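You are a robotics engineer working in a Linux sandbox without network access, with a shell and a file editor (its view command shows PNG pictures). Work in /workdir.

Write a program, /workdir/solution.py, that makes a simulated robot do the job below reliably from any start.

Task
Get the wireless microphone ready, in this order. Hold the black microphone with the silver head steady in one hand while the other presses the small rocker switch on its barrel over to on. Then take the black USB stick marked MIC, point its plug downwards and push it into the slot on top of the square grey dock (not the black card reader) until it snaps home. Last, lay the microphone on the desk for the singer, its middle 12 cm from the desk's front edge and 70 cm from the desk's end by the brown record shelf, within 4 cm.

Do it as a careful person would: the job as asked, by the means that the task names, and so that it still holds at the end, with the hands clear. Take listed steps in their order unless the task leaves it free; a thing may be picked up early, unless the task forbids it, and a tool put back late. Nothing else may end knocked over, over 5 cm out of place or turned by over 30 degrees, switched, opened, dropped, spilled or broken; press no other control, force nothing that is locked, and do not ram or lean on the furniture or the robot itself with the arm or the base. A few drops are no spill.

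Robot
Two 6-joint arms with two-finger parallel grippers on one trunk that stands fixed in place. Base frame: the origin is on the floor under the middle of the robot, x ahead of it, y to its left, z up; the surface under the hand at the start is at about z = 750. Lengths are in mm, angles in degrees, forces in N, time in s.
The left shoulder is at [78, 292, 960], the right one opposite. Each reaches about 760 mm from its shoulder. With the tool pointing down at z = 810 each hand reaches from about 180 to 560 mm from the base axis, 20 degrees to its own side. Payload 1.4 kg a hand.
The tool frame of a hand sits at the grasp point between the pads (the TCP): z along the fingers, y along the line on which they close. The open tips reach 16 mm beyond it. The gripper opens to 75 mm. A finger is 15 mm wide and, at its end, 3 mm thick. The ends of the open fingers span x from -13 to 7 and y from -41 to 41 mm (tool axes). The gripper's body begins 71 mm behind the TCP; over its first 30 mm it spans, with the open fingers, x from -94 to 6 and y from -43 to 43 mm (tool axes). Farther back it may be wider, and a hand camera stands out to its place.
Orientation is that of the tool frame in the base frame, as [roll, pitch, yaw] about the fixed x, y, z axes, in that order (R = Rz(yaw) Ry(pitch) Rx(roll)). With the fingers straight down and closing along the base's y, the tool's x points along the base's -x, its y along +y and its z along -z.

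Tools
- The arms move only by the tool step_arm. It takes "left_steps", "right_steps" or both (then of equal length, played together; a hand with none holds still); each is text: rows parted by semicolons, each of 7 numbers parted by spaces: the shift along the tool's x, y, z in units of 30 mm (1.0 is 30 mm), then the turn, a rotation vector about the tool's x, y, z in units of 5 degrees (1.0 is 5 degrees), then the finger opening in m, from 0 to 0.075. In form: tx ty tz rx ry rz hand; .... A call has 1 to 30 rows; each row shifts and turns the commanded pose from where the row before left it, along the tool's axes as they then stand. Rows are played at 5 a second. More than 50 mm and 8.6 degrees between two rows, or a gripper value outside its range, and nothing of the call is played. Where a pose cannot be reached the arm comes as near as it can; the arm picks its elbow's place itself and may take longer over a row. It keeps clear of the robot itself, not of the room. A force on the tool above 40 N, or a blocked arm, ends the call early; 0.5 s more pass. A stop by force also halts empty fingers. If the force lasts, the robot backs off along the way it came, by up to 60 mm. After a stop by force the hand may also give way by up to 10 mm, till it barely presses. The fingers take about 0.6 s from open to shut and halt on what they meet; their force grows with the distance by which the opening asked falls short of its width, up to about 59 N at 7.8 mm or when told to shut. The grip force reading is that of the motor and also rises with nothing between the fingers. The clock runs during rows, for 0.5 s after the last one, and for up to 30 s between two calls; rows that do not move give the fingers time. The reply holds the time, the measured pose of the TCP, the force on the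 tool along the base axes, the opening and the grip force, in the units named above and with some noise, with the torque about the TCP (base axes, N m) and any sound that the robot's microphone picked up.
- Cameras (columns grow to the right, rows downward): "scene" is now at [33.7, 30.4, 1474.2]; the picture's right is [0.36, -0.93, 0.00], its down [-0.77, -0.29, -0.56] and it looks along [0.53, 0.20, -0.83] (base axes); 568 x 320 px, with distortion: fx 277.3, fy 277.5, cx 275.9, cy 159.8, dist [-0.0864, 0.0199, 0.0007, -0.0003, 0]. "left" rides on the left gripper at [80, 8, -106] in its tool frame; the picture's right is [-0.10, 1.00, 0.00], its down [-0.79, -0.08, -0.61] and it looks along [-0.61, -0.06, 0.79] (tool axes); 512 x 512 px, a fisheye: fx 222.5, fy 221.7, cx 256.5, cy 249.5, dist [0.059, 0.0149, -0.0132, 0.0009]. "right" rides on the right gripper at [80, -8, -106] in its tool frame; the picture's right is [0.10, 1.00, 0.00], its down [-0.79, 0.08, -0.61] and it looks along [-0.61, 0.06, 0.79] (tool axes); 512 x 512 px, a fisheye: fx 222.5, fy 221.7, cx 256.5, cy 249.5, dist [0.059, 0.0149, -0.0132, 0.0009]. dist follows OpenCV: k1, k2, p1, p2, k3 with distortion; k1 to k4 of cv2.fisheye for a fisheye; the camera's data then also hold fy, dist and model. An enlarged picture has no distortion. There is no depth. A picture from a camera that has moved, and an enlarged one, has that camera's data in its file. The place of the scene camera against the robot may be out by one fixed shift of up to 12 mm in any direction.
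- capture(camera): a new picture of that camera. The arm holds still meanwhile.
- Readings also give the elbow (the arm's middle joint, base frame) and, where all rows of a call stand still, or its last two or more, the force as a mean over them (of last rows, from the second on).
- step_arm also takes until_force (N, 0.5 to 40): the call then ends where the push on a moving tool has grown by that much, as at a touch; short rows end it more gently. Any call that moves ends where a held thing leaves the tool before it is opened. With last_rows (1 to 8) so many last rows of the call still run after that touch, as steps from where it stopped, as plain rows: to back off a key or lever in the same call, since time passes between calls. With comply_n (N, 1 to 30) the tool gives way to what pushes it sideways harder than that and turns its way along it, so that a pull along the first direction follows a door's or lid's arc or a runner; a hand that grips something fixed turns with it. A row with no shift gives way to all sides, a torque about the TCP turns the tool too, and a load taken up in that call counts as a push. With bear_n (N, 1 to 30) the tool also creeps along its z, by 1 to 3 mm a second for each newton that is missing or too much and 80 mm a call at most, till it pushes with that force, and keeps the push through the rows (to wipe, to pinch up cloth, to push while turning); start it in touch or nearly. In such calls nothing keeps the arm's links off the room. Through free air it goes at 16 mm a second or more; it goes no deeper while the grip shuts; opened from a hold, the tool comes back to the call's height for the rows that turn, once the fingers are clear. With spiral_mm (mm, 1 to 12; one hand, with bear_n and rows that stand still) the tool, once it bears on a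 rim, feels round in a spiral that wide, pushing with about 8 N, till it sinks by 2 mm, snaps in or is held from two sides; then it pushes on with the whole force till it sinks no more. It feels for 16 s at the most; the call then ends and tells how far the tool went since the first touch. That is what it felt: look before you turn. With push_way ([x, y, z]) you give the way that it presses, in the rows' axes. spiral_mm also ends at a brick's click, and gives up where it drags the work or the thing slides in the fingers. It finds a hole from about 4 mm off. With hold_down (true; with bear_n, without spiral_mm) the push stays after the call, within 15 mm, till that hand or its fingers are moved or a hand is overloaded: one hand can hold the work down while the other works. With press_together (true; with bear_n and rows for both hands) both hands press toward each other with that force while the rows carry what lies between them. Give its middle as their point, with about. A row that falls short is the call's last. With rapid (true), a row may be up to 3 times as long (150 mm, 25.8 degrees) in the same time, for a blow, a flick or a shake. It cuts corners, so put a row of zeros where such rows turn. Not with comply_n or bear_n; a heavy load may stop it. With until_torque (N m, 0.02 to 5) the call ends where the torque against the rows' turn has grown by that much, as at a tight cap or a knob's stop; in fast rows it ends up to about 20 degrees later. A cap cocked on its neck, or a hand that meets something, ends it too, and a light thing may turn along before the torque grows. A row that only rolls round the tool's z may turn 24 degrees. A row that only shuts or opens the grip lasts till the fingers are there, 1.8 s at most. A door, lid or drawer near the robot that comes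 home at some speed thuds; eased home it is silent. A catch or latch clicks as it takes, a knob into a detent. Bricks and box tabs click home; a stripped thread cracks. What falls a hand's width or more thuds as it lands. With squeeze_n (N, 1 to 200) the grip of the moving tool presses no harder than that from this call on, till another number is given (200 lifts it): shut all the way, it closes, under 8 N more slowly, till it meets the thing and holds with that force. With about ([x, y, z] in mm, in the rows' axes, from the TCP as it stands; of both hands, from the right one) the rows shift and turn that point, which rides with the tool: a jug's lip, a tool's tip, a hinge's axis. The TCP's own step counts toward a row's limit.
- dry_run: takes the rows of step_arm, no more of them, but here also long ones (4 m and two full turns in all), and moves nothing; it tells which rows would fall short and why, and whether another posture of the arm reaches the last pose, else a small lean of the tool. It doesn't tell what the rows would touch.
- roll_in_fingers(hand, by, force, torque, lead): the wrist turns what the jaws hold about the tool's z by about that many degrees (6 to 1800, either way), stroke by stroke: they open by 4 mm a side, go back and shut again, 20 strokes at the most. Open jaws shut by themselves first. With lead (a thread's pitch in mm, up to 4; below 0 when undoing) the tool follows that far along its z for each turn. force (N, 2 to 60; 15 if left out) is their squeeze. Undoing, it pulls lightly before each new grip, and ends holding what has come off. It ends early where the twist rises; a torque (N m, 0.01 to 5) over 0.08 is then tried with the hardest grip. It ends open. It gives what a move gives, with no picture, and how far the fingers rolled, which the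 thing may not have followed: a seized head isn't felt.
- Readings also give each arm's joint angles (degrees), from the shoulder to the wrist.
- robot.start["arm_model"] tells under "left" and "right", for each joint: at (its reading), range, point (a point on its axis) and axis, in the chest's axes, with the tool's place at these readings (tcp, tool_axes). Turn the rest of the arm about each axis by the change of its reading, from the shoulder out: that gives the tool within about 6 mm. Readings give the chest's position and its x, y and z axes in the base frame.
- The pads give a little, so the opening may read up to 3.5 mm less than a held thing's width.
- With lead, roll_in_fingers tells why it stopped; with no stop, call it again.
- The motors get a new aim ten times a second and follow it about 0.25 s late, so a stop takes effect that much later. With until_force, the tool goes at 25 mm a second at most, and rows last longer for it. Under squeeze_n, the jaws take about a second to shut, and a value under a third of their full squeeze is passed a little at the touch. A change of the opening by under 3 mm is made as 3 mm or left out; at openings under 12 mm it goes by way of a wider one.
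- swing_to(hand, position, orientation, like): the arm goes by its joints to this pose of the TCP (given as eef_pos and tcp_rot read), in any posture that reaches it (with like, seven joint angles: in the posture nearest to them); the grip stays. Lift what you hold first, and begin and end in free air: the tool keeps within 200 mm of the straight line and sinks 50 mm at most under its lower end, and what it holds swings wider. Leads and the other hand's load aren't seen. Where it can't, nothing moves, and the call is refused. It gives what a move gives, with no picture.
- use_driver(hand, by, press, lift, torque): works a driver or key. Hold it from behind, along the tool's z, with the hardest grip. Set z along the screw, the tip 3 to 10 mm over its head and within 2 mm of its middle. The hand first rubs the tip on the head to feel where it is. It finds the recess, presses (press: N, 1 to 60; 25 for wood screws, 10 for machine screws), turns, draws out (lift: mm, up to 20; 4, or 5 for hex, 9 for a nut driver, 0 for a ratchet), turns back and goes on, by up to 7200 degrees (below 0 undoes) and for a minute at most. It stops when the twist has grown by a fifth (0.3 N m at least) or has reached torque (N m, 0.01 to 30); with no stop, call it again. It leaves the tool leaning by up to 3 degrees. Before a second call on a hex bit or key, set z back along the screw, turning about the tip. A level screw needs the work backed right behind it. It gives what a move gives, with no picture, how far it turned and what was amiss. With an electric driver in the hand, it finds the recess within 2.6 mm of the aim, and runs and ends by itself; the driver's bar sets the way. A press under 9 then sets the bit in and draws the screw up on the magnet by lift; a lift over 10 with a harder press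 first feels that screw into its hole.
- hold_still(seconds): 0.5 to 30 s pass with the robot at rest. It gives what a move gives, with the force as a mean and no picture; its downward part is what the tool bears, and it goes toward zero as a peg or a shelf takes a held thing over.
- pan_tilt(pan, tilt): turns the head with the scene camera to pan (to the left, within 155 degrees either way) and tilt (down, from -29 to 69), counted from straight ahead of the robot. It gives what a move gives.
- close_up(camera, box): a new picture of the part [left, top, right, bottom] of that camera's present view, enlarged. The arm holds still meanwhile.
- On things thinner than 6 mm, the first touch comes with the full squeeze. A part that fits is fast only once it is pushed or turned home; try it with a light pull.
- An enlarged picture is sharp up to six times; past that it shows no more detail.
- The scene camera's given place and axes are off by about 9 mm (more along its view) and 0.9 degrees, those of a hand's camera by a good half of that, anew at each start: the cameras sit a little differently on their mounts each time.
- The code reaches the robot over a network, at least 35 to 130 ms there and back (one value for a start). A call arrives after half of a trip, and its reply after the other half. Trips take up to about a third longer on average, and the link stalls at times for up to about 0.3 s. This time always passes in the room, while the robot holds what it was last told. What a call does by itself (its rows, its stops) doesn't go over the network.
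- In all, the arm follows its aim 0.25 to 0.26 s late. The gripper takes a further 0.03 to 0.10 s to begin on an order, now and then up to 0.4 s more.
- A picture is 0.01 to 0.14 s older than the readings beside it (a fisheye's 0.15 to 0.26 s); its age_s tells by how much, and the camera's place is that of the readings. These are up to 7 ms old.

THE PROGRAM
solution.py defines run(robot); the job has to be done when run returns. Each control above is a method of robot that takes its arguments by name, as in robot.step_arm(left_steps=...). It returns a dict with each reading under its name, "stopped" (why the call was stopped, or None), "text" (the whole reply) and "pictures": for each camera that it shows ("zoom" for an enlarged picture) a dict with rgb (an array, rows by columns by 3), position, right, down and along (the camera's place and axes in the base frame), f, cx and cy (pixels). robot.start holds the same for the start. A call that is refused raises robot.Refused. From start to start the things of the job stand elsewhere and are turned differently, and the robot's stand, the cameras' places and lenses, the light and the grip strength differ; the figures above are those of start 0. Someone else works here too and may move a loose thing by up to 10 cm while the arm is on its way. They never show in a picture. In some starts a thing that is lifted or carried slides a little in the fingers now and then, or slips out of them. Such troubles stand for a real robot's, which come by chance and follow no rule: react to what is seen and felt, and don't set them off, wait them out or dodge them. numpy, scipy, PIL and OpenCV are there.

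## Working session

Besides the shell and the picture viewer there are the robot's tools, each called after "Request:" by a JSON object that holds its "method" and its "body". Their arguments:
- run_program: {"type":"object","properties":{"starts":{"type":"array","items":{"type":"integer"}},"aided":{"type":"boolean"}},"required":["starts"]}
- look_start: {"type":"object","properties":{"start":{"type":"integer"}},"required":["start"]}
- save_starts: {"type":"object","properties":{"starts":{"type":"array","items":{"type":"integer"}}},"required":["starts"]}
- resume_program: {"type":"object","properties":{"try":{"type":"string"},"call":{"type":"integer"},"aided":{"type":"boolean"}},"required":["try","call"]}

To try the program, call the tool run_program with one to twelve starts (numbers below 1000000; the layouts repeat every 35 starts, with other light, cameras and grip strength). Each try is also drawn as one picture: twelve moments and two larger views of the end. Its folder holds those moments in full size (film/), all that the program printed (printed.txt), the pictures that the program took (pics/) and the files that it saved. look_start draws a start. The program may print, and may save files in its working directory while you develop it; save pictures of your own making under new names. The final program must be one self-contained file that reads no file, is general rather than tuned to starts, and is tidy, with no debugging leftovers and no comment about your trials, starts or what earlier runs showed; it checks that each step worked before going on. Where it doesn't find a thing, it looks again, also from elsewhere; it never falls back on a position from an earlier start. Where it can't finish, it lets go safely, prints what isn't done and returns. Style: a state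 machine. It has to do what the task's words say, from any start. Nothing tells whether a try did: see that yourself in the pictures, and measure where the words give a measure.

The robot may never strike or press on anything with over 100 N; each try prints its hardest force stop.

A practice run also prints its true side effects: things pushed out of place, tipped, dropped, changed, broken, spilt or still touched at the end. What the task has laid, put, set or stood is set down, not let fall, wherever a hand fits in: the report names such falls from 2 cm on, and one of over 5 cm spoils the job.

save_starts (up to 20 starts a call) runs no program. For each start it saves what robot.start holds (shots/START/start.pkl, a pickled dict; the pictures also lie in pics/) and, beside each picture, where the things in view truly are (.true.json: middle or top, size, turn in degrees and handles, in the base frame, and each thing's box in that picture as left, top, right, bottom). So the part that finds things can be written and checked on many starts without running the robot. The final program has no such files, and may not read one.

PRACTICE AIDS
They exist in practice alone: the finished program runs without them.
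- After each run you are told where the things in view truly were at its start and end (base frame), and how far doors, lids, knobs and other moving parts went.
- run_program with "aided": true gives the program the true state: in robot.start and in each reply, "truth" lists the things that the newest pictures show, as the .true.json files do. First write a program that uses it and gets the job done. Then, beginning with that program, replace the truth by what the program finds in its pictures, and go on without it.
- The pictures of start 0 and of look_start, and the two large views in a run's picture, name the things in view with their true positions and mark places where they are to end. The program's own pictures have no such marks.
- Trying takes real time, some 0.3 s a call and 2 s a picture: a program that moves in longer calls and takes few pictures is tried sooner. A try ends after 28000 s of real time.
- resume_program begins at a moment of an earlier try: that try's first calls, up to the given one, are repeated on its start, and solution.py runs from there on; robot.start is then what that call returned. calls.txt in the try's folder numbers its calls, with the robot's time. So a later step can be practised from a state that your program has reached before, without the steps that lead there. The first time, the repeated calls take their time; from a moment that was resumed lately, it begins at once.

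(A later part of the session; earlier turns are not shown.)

```bash
cd /workdir && cat src/p6*
```

```text
# ---------------------------------------------------------------- the job

HEAD_POSES = (3, 54), (-10, 50), (14, 58)
PRESS_AIMS = (-0.5, 2), (0, -0.5), (-1, 3.5), (2, 1)  # along and across the switch
PRESSING_GAP = 3  # if the lower fingertip misses the end of the switch, the other one lands on it
LEAST_LIKENESS, SURE_LIKENESS = 0.7, 0.82
MOST_ROLL, STROKE = 30, 36  # how far the left hand can tilt with the microphone, in the air and on the desk
MOST_SETBACKS = 12


class Job:
    """The state machine: each state is a method that does its step, checks it and names the next state."""

    def __init__(self, robot):
        self.link = Link(robot)
        self.left, self.right = Arm(self.link, "left"), Arm(self.link, "right")
        self.mic = Thing("microphone", MIC, MIC_BODY)
        self.stick = Thing("MIC stick", STICK, STICK_BODY)
        self.dock = Thing("dock", DOCK, DOCK_BODY)
        self.desk = self.goal = self.right_grip = self.press = self.dock_home = None
        self.clutter, self.corners, self.homes, self.strays = Balls(), [], {}, []
        self.switched = self.waiting = self.plugged = self.laid = False
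        self.setbacks = self.blind_looks = self.roll = self.rollings = self.presses = 0
        self.levelings = self.tidyings = self.layings = 0
        self.laying_bias = np.zeros(3)

    # ---- helpers

    def obstacles(self, *but):
        """All that is in the way, but for these things and arms and what the arms hold."""
        but += tuple(arm.thing for arm in but if isinstance(arm, Arm))
        parts = [part for part in (self.mic, self.stick, self.dock, self.left, self.right) if part not in but]
        return sum((part.balls() for part in parts), self.clutter + CHEST)

    def park(self, arm):
        if arm.reading.gap_to(PARKED[arm.side])[0] > 20:
            arm.travel(PARKED[arm.side].moved(arm.shift, arm.turn), self.obstacles(arm))

    def retreat(self, arm):
        """Takes an empty hand out of whatever it was doing."""
        arm.lead[:] = 0
        if arm.pose.p[2] < DESK + 200:
            with suppress(Setback):
                if arm.opening > 3:
                    arm.fingers(max(arm.asked_opening, min(arm.opening + 25, 75)))
                arm.move(arm.pose.moved(-30 * arm.pose.R[:, 2] + 35 * UP), within=20, tries=2)
        arm.forget_bearings()
        with suppress(Setback):
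            self.park(arm)

    def find(self, thing, finder, whole, places, margin):
        """Looks closely at one place after the other; gives the view that shows the thing."""
        best, shown = LEAST_LIKENESS, None
        for place in places:
            view = View(self.link.enlarge("scene", whole, place[None], margin))
            pose, score = finder(view, place)
            say("find", thing.name, place, round(score, 2), pose and (pose.p, round(bearing(pose.R[:, 0])), round(roll_of(pose))))
            if score > best:
                thing.place, best, shown = pose, score, view
            if best > SURE_LIKENESS:
                break
        if not shown:
            self.blind_looks += 1
            raise Setback(f"the {thing.name} is not in sight")
        return shown

    def find_strays(self, whole, desk):
        """Notes where the coloured sticks around the dock lie, as its cord can drag them. Gives those that have moved,
        each with its home."""
        strays = []
        for colour, place in zip(("red", "green", "blue"), desk.coloured(self.dock.place.p)):
            pose, score = find_coloured_stick(View(self.link.enlarge("scene", whole, place[None], 40)), place)
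            say("coloured", colour, place, round(score, 2), pose.p, round(bearing(pose.R[:, 0])))
            if score > LEAST_LIKENESS and not self.plugged:
                self.homes[colour] = pose
            elif score > LEAST_LIKENESS and colour in self.homes:
                shift, by = pose.gap_to(self.homes[colour])
                if 45 < shift < 90 or 27 < by < 153 and shift < 90:
                    strays.append((Thing(colour + " stick", COLOURED_STICK, STICK_BODY, pose), self.homes[colour]))
        return strays

    def pick(self, arm, thing, grip, opening, widths, height=30):
        goal = thing.pose @ grip
        arm.asked_opening = opening
        arm.travel(goal.moved((height + 45) * UP), self.obstacles(arm))
        arm.sight(thing, 50, 4)
        arm.move(goal.moved(height * UP), tries=2)
        arm.sight(thing, 12, 1)
        arm.move(goal.moved(18 * UP), step=10, tries=2)
        arm.touch_down(goal)
        say("touched", arm.shift, arm.turn, arm.pose @ TIP - goal @ TIP)
        arm.fingers(0)
        if not widths[0] < arm.opening < widths[1]:
            raise Setback(f"the {arm.side} hand has missed the {thing.name}")
        arm.take(thing)

    def set_down(self, arm, place, opening):
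        """The desk takes the weight before the fingers open, and they open a little at first: round things roll."""
        goal = place @ arm.grip.inv()
        arm.move(goal.moved(10 * UP), step=6, tries=2)
        arm.move(goal, step=3, within=3, tries=2)
        resting = arm.joints(goal)
        arm.send([tool_at(arm.side, resting + share * (arm.lead + arm.burden(resting))) for share in np.linspace(1, 0, 5)])
        arm.way[:] = arm.lead[:] = 0
        arm.thing.place = place
        arm.release(arm.opening + 4)
        arm.fingers(opening)
        arm.move(arm.pose.moved(70 * UP), within=15)

    def carry(self, arm, stick, grip, opening, widths, place):
        self.pick(arm, stick, grip, opening, widths)
        arm.move(arm.pose.moved(15 * UP), step=8, within=6)
        arm.travel(place.moved(15 * UP) @ arm.grip.inv(), self.obstacles(arm))
        self.set_down(arm, place, opening)
        self.park(arm)

    def put_back(self, arm):
        place = plan_rest(arm.thing, self.obstacles(arm))
        raised = (lifted(place) if arm.thing is self.mic else place).moved(12 * UP)
        arm.move(arm.pose.moved(12 * UP), step=6, tries=1)
        arm.travel(raised @ arm.grip.inv(), self.obstacles(arm))
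        self.set_down(arm, place, 60 if arm.thing is self.mic else 40)
        self.park(arm)

    def put_stick_down(self):
        """From the grip on its tail: the plug meets the desk first, and the stick pivots flat."""
        right, stick = self.right, self.stick
        tool = plan_putting_down(stick.place, right.hold, self.desk, self.obstacles(right))
        right.travel(tool.moved(35 * UP), self.obstacles(right))
        right.grip = right.hold
        self.set_down(right, tool @ right.hold, 40)
        right.forget_bearings()
        self.park(right)

    def see_switch(self, doubt, twist, span):
        """The right hand takes its bearings from the held microphone, which can pivot in the pads, and from its switch.
        Tells how well the switch fits as off and as on."""
        left, right, mic = self.left, self.right, self.mic
        seen = right.observe(mic, doubt, twist, right.covers())
        left.hold = Pose(PAD, turn(mic.pose.way_to(seen)[1] @ left.pose.R * LEFT)) @ Pose(-PAD) @ left.hold
        right.adopt(seen, mic.pose)
        view = right.look((mic.pose @ (SWITCH - 8 * UP))[None], 30)
        view.boost(mic.pose @ SWITCH)
        (off, off_fit), (on, on_fit) = (find_switch(view, mic.pose, state, right.covers(), span) for state in (SWITCH_OFF, SWITCH_ON))
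        if max(on_fit, off_fit) > (0.66 if span else 0.55):
            seen = on if on_fit > off_fit else off
            left.hold = left.hold @ Pose(R=turn(roll_of(mic.pose.inv() @ seen) * AHEAD))
            right.shift += mic.pose @ SWITCH - seen @ SWITCH
        return off_fit, on_fit

    def over_switch(self, height):
        aside = PRESS_AIMS[self.presses % len(PRESS_AIMS)]
        return self.press.moved(self.mic.pose @ (PRESS_POINT + (*aside, height)) - self.press @ FINGER_END)

    def plug_in_dock(self):
        return self.dock.pose.inv() @ (self.stick.pose @ PLUG)

    def bear_down(self, steps):
        """Leads the stick through poses on the dock, each with a push into it; a more upright one, if the dock lies aslant."""
        right = self.right
        push = right.push(right.hold @ PLUG, -unit(self.dock.pose.R[:, 2] + UP))
        right.follow([right.joints(self.dock.pose @ stick @ right.hold.inv()) for stick, _ in steps], [force * push for _, force in steps])
        say("plug", self.plug_in_dock(), SEATED.way_to(self.dock.pose.inv() @ self.stick.pose)[1], right.shift)

    def see_plug(self, doubt=8, twist=1):
        """Where the plug is against the slot. The light dock gives way to it, so any change is put down to the dock."""
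        self.dock.place = self.right.observe(self.dock, doubt, twist, self.right.covers())
        say("seen", self.plug_in_dock())
        return self.plug_in_dock()

    def see_depth(self):
        """How deep the upright plug is. The camera then looks too flatly at the dock to tell how that is turned."""
        axes = self.dock.place.R
        depth = -self.see_plug(12, 1.5)[2]
        self.dock.place = Pose(self.dock.place.p, axes)
        return depth

    # ---- states

    def clear_hands(self):
        for arm in (self.right, self.left):
            if arm.pose.p[2] < DESK + 200:
                arm.move(arm.pose.moved((-30, 0, 70)), within=20)
            self.park(arm)
        return self.survey

    def survey(self):
        pan, tilt = HEAD_POSES[self.blind_looks % len(HEAD_POSES)]
        self.link.call("pan_tilt", pan=pan, tilt=tilt)
        self.link.call("hold_still", seconds=0.6)
        whole = View(self.link.call("capture", camera="scene")["pictures"]["scene"])
        desk = Desk(whole, self.desk and self.desk.corner)
        if not self.right.thing:
            view = self.find(self.mic, find_mic, whole, desk.spots(180, 34, 3, self.mic.place), 100)
            self.roll = switch_roll(view, self.mic.place)
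            say("roll", self.roll)
            if not self.desk:
                self.goal = desk.corner @ (SINGERS_PLACE * magnification(view, self.mic.place))
                say("scale", magnification(view, self.mic.place))
        if not self.plugged:
            self.find(self.dock, find_dock, whole, desk.spots(70, 70, 7, self.dock.place, grey=True), 70)
        if self.right.thing:
            return self.aim_stick
        if not self.plugged:
            self.find(self.stick, find_stick, whole, desk.spots(50, 18, 8, self.stick.place), 40)
        due = self.tidyings < 3 and not self.layings if self.plugged else not self.desk
        self.strays = self.find_strays(whole, desk) if due else []
        self.desk, self.clutter = desk, desk.clutter(self.mic.balls() + self.dock.balls() + self.stick.balls())
        say("goal", self.goal)
        if self.plugged:
            return self.lay_back if self.strays else self.check_place
        if not self.switched:
            return self.gauge_cameras
        return self.level_dock if self.dock.pose.R[2, 2] < 0.97 and self.levelings < 2 else self.take_stick

    def gauge_cameras(self):
        for arm in (self.right, self.left):
            if arm.lens_shift is None:
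                errors, arm.asked_opening = [], 66
                for swing in (0, 35, -35):
                    arm.travel(plan_gauging(arm.side, swing, self.desk, self.obstacles(arm)), self.obstacles(arm))
                    errors.append(arm.camera_error())
                    if errors[-1][0] > 0.85:
                        break
                _, arm.lens_shift = max(errors, key=lambda error: error[0])
                self.park(arm)
        return self.roll_mic if abs(self.roll) > MOST_ROLL and self.rollings < 6 else self.take_mic

    def take_mic(self):
        left, mic, obstacles = self.left, self.mic, self.obstacles(self.mic, self.left)
        along, best_lean, widths = (-15, 15, (29, 39)) if self.plugged else (-65, 45, (29, 32.5))  # the barrel tapers
        grips = [(room_for("left", 60, obstacles, mic.pose @ mic_grip(lean, along)), lean) for lean in (45, 30, 15, 0)]
        room, lean = max(grips, key=lambda item: min(item[0], 10) - abs(item[1] - best_lean) / 30)
        say("mic grips", grips)
        if room < 0:
            raise Setback("the left hand does not reach the microphone")
        self.pick(left, mic, mic_grip(lean, along), 60, widths, 65)
        left.move(lifted(mic.place) @ left.grip.inv(), step=6, tries=3)
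        return self.lay_mic if self.plugged else self.offer_mic

    def roll_mic(self):
        """A microphone that has slipped can lie with its switch turned away. The hand tilts to and fro about the barrel,
        shut one way and loose the other: let free, it would roll off."""
        left, mic, obstacles = self.left, self.mic, self.obstacles(self.mic, self.left)

        def tilted(angle, grip):
            return mic.place @ Pose(R=turn(angle * AHEAD)) @ grip

        grip = neck_grip(max((0, 15, 30, 45), key=lambda lean: min(12, *(
            room_for("left", 60, obstacles, tilted(angle, neck_grip(lean))) for angle in (0, STROKE))) - lean / 15))
        self.pick(left, mic, grip, 60, (31, 41), 65)
        loose, strokes = left.opening + 5, int(abs(self.roll) / STROKE) + 1
        roll = -self.roll / strokes
        self.rollings += 1
        left.release(0)
        for outward in (True, False) * strokes:
            shut = outward == (roll > 0)
            left.fingers(0 if shut else loose)
            if left.opening < 28:
                raise Setback("the left hand has lost the microphone")
            shares = np.linspace(0, 1, 8)[1:]
            left.follow([left.joints(tilted(abs(roll) * (share if outward else 1 - share), grip).moved(shut * 30 * share * (1 - share) * UP))
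                         for share in shares])
            left.move(tilted(abs(roll) * outward, grip), step=3, within=2.5, tries=2)
            tr(self, f"stroke {outward} {shut}")
        left.fingers(loose)
        left.fingers(60)
        left.move(left.pose.moved(70 * UP), within=15)
        self.park(left)
        return self.survey

    def offer_mic(self):
        left, right = self.left, self.right
        left.hold = left.grip @ Pose(R=turn(np.clip(self.roll, -MOST_ROLL, MOST_ROLL) * AHEAD))
        offered, self.press = plan_press(self.mic.place, left.hold, self.desk, self.obstacles(left, right))
        left.move(offered @ left.hold.inv(), step=12, tries=3)
        left.relax()
        right.asked_opening = PRESSING_GAP
        right.travel(self.press.moved(60 * UP), self.obstacles(right))
        right.sight(self.mic, 70, 5)
        off_fit, on_fit = self.see_switch(25, 3, 32)
        self.switched = on_fit > max(off_fit + 0.2, LEAST_LIKENESS)
        return self.return_mic if self.switched else self.press_switch

    def press_switch(self):
        left, right = self.left, self.right
        for doubt, height, span in ((20, 25, 24), (10, 9, 0)):
            right.move(self.over_switch(height), step=6, tries=3)
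            self.see_switch(doubt, doubt / 8, span)
        right.trim(FINGER_END, self.over_switch(6) @ FINGER_END, 1.2, tries=4)
< truncated 51 characters >e @ FINGER_END) - PRESS_POINT)
        self.link.sounds = ""
        right.follow([right.joints(self.over_switch(height)) for height in (4, 2, 0, -1)])
        holding, touching = joints_for("left", left.aim), joints_for("right", right.aim)

        def squeeze(*pushes):
            """Both hands share the push. It goes into the switch and toward its end, which both help to tip it."""
            forces = [self.mic.pose.R @ (along, 0, -into) for into, along in pushes]
            self.link.play({right: [tool_at("right", touching + right.push(FINGER_END, force)) for force in forces],
                            left: [tool_at("left", holding - left.push(left.hold @ PRESS_POINT, force)) for force in forces]})

        for push in (0.7, 0.2), (1.2, 0.7), (1.6, 1.3), (2.0, 1.9), (2.5, 2.4):
            squeeze(push, push)
            if "click" in self.link.sounds:
                break
        tr(self, f"pressed {push}", "right")
        squeeze(np.divide(push, 2), (0, 0))
        right.move(self.over_switch(40), step=8, tries=2)
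        off_fit, on_fit = self.see_switch(25, 7, 24)
        self.switched = on_fit > off_fit + (0 if "click" in self.link.sounds else 0.2)
        self.presses += 1
        if not self.switched and self.presses % len(PRESS_AIMS) == 0:
            raise Setback("the switch has not gone over")
        return self.return_mic if self.switched else self.press_switch

    def return_mic(self):
        left, right = self.left, self.right
        right.move(right.pose.moved(50 * UP), within=15)
        right.forget_bearings()
        self.park(right)
        self.put_back(left)
        return self.survey

    def level_dock(self):
        """A dock that lies aslant on something would rock under the plug: two fingers hook its high side and draw it off."""
        right, dock = self.right, self.dock
        downhill = unit(dock.pose.R[:, 2] * [1, 1, 0])

        def hook(behind, height):
            return leaning(-UP, downhill, 48, TIP, dock.pose.p * [1, 1, 0] - behind * downhill + (DESK + height) * UP)

        self.levelings += 1
        right.asked_opening = 26
        if room_for("right", 26, self.obstacles(right, dock), hook(68, 38)) < 0:
            return self.take_stick
        right.travel(hook(35, 125), self.obstacles(right))
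        right.sight(dock, 50, 5)
        right.move(hook(55, 75), tries=2)
        right.sight(dock, 12, 1.5)
        right.move(hook(68, 38), step=6, tries=2)
        right.move(hook(18, 33), step=3, tries=1)
        self.retreat(right)
        return self.survey

    def take_stick(self):
        stick, obstacles = self.stick, self.obstacles(self.stick, self.left, self.right)
        up = round(roll_of(stick.pose) / 90) * 90
        up = 180 if up == -180 else up
        widths = (4, 12) if up % 180 else (14, 22)
        _, side, lean = plan_insertion(self.dock.pose, obstacles, up)[0]
        self.right_grip = tail_grip(side, lean)
        taker, grip = (self.right, desk_grip(up, 1, STEEP - 90, -5)) if side == up else (self.left, desk_grip(up, -1, 5, 4))
        say("insertion", _, side, lean, "room", room_for(taker.side, 40, obstacles, stick.pose @ grip))
        if room_for(taker.side, 40, obstacles, stick.pose @ grip) > 8:
            self.pick(taker, stick, grip, 40, widths)
            taker.move(taker.pose.moved(30 * UP), step=10, within=8)
            return self.aim_stick if taker is self.right else self.hand_over
        moves = []
        for arm in (self.left, self.right):
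            for camera in (-1, 1):
                room, hold = max(((room_for(arm.side, 40, obstacles, stick.pose @ hold) - lean / 9, hold) for lean in (0, 15, 30)
                                  for hold in [desk_grip(up, camera, lean, -6)]), key=lambda item: item[0])
                if room > 0:
                    merit, pose = plan_move(stick.pose, arm.side, hold, (taker.side, grip), self.desk, obstacles)
                    moves.append((min(room, merit), arm, hold, pose))
        if not moves:
            raise Setback("neither hand reaches the MIC stick")
        _, arm, hold, pose = max(moves, key=lambda move: move[0])
        say("move stick", _, arm.side, stick.pose.way_to(pose))
        self.carry(arm, stick, hold, 40, widths, pose)
        return self.survey

    def hand_over(self):
        """The left hand offers the stick, and the right one closes in on its tail."""
        left, right, stick = self.left, self.right, self.stick
        left.forget_bearings()
        left.gauge_hold(8)
        for _ in range(3):
            planned = left.hold
            offered = plan_handover(planned.inv(), self.right_grip, self.desk, self.obstacles(left, right))
            left.travel(offered @ planned.inv(), self.obstacles(left))
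            left.relax()
            left.gauge_hold(6)
            if planned.gap_to(left.hold)[1] < 8:
                break
        else:
            raise Setback("the MIC stick keeps turning in the left hand")
        right.asked_opening = 54
        goal = stick.pose @ self.right_grip
        right.travel(goal.moved(-STAND_OFF * goal.R[:, 2]), self.obstacles(right))
        for doubt, back in ((31, 25), (14, 6), (9, 0)):
            if not left.guide(right, doubt) and doubt > 30:
                raise Setback("the hands do not see each other")
            right.move(goal.moved(-back * goal.R[:, 2]), step=8, within=2.5, tries=3)
        right.fingers(0)
        if right.opening < 4:
            raise Setback("the right hand has missed the MIC stick")
        right.take(stick)
        left.release(40)
        left.move(left.pose.moved(-60 * left.pose.R[:, 2]), within=15)
        self.park(left)
        return self.aim_stick

    def aim_stick(self):
        right, dock = self.right, self.dock
        self.dock_home = self.dock_home or dock.place
        right.travel(plan_gauging("right", 0, self.desk, self.obstacles(right)), self.obstacles(right))
        right.gauge_hold(10)
        right.travel(dock.pose @ SEATED.moved(67 * UP) @ right.hold.inv(), self.obstacles(right))
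        right.sight(dock, 50, 5)
        right.move(dock.pose @ SEATED.moved(37 * UP) @ right.hold.inv(), step=8, tries=2)
        right.sight(dock, 12, 1.5)
        right.gauge_hold(6)
        return self.enter_slot

    def enter_slot(self):
        """A corner of the tilted plug is drawn over the dock till it drops into the slot."""
        right, dock = self.right, self.dock
        corner = plan_corner(right.reading @ right.pose.inv() @ dock.pose, right.hold, dock.pose.p - self.dock_home.p, self.corners,
                             self.obstacles(right, dock))
        say("corners", np.array(corner), "drift", self.dock_home.way_to(dock.pose))
        self.corners.append(corner)
        way = np.sign(corner)
        start = way * (-4, -3, 0)
        right.move(dock.pose @ entering(corner, 1, start + 9 * UP) @ right.hold.inv(), step=5, within=3, tries=2)
        right.gauge_hold(3)
        right.sight(dock, 8, 1)
        say("seen", self.plug_in_dock())
        if np.linalg.norm((self.plug_in_dock() - start)[:2]) > 2:
            right.move(dock.pose @ entering(corner, 1, start + 7 * UP) @ right.hold.inv(), step=3, tries=1)
            self.see_plug()
        untouched = dock.pose
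        self.bear_down([(entering(corner, 1, start + height * UP), force) for height, force in ((5, 0), (3, 0), (2, 0.1), (1, 0.5), (0, 0.8))])
        top, last = -9, 99
        for drag in range(7):
            plug = self.see_plug()
            sinking, last = 2.6 < plug[2] < last - 0.7, plug[2]
            top = max(top, 2.3 if sinking else plug[2])
            caught = plug[2] < max(top - 1.9, -1.5) and np.all(np.abs(plug[:2]) < (2.8, 1.8))
            spent = drag == 6 or (plug * way).max() > 4.5 or np.any(np.greater(untouched.gap_to(dock.pose), (14, 11)))
            if caught and (spent or plug[2] < -1.5 or plug[0] * way[0] > -0.75):
                return self.straighten
            if spent:
                return self.withdraw_plug
            pull = (way * min(2 + 2 * drag, 9) + np.clip(-plug, -6, 6) * (1, 1, 0)) * (0.2 if sinking else 1)
            self.bear_down([(entering(corner, 1, plug + share * pull - 2.5 * UP), 1 + 0.1 * drag) for share in (0.4, 0.7, 0.85, 1)])

    def withdraw_plug(self):
        right = self.right
        right.move(right.pose.moved(-(12 - self.plug_in_dock()[2]) * self.stick.pose.R[:, 0]), step=3, tries=3)
        if len(self.corners) % 6 == 0:
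            raise Setback("the plug does not go into the slot")
        self.see_plug(15, 2)
        if len(self.corners) % 2:
            return self.enter_slot
        right.move(right.pose.moved(30 * UP), within=10)
        return self.aim_stick

    def straighten(self):
        """The corner is kept against the slot's walls while the stick comes upright and sinks."""
        corner, place = self.corners[-1], self.plug_in_dock()
        for shares in np.linspace(11 / 12, 0, 12).reshape(3, 4):
            place[2] = self.plug_in_dock()[2] - 1
            self.bear_down([(entering(corner, share, place + 3 * share * np.sign(corner)), 1.3) for share in shares])
        self.bear_down([(upright(self.plug_in_dock()), force) for force in (2, 2.5, 3)])
        depth = self.see_depth()
        say("upright", self.plug_in_dock())
        return self.push_home if depth > 2 else self.withdraw_plug

    def push_home(self):
        """Each push rises and falls within one call, so that the soft arm is never left straining."""
        self.link.sounds = ""
        stick = upright(self.plug_in_dock())
        for peak in (11, 14, 17, 20, 24, 28, 32):
            with suppress(Setback):
                self.bear_down([(stick, 2 + share * (peak - 2)) for share in (0.25, 0.5, 0.7, 0.85, 1, 1, 0.7, 0.4, 0.15, 0)])
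            if "snap" in self.link.sounds or peak == 14 and self.see_depth() < 6:
                break
        with suppress(Setback):
            self.bear_down([(upright(self.plug_in_dock()), force) for force in (1, 0.5)])
        return self.restore_dock if "snap" in self.link.sounds else self.withdraw_plug

    def restore_dock(self):
        """A dock that the plug has dragged far is slid back by the stick, as far as there is room."""
        right, dock = self.right, self.dock
        shift, by = dock.pose.way_to(self.dock_home)
        say("dock off by", shift, by)
        if np.hypot(*shift[:2]) > 35 or abs(by[2]) > 20:
            obstacles = self.obstacles(right, dock)
            seat, grip = upright(self.plug_in_dock()), right.hold.inv()
            with suppress(Setback):
                for place in dock.pose.line_to(dock.pose.moved(0.7 * shift * (1, 1, 0), 0.7 * by * UP), 8, 5):
                    if room_for("right", 20, obstacles, place @ seat @ grip, 0) < 0:
                        break
                    dock.place = place
                    self.bear_down([(seat, 0.5)])
        return self.leave_stick

    def leave_stick(self):
        right = self.right
        self.plugged, self.stick.place = True, self.dock.pose @ SEATED
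        with suppress(Setback):
            right.relax()
        right.release(36)
        right.move(right.pose.moved(-25 * right.pose.R[:, 2] + 45 * UP), step=8, within=15)
        right.forget_bearings()
        self.park(right)
        return self.survey

    def lay_back(self):
        """Puts a stick that the dock's cord has dragged where it lay."""
        (stick, home), obstacles = self.strays.pop(), self.obstacles(self.right)
        self.tidyings += 1
        grips = [(min(room_for("right", 32, obstacles, pose @ grip) for pose in (stick.place, home)), grip)
                 for camera in (-1, 1) for lean in range(0, 51, 10) for grip in [desk_grip(0, camera, lean, -12)]]
        room, grip = max(grips, key=lambda item: item[0])
        say("lay back", stick.name, [round(room) for room, _ in grips])
        if room > 0:
            self.carry(self.right, stick, grip, 32, (14, 25), home)
        else:
            print(f"NOT done: lay the {stick.name} back")
        return self.survey if room > 0 else self.check_place

    def check_place(self):
        miss = (self.goal - self.mic.pose.p) * [1, 1, 0]
        say("miss", miss)
        self.laid = self.layings > 0 and np.linalg.norm(miss) < 8 + 4 * self.layings
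        if self.laid or self.layings > 4:
            return None
        if self.layings > 1 and np.linalg.norm(miss) < 40:
            self.laying_bias += 0.7 * miss
        return self.take_mic

    def lay_mic(self):
        left, obstacles = self.left, self.obstacles(self.left)
        place = plan_laying(self.mic.place, left.grip, self.goal + self.laying_bias, self.desk, obstacles)
        left.travel(lifted(place) @ left.grip.inv(), obstacles)
        self.set_down(left, place, 60)
        self.layings += 1
        self.park(left)
        return self.survey

    def recover(self):
        """Frees the hands and looks again. A stick in the right hand first waits low over the desk; the next time it
        is put down, to be taken anew."""
        left, right = self.left, self.right
        for arm in (right, left):
            if arm.thing and arm.opening < 3:
                arm.release(0)
            if not arm.thing:
                self.retreat(arm)
        for arm in (left, right) if self.plugged else (left,):
            if arm.thing:
                self.put_back(arm)
        if right.thing:
            self.waiting = not self.waiting and self.setbacks <= MOST_SETBACKS
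            with suppress(Setback):
                right.move(right.pose.moved(30 * UP), within=20, tries=2)
            if self.waiting:
                right.travel(plan_waiting(right.hold, self.desk, self.obstacles(right)), self.obstacles(right))
                right.forget_bearings()
            else:
                self.put_stick_down()
        return self.survey

    def give_up(self):
        """What the hands still hold is put back, or else set down where it is."""
        with suppress(Setback):
            self.recover()
        for arm in (self.right, self.left):
            if arm.thing:
                with suppress(Setback):
                    arm.move(arm.pose.moved(-(arm.thing.balls().height() + 2) * UP), step=5, tries=2)
                with suppress(Setback):
                    arm.release(arm.opening + 4)
            self.retreat(arm)
        return None


def run(robot):
    job = Job(robot)
    state = job.clear_hands
    while state:
        try:
            state = state()
        except Setback as setback:
            print(f"{state.__name__}: {setback}")
            job.setbacks += 1
            state = job.recover if job.setbacks <= MOST_SETBACKS else job.give_up
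    for done, step in ((job.switched, "switch the microphone on"), (job.plugged, "plug the MIC stick into the dock"),
                       (job.laid, "lay the microphone at the singer's place")):
        print("done:" if done else "NOT done:", step)
```

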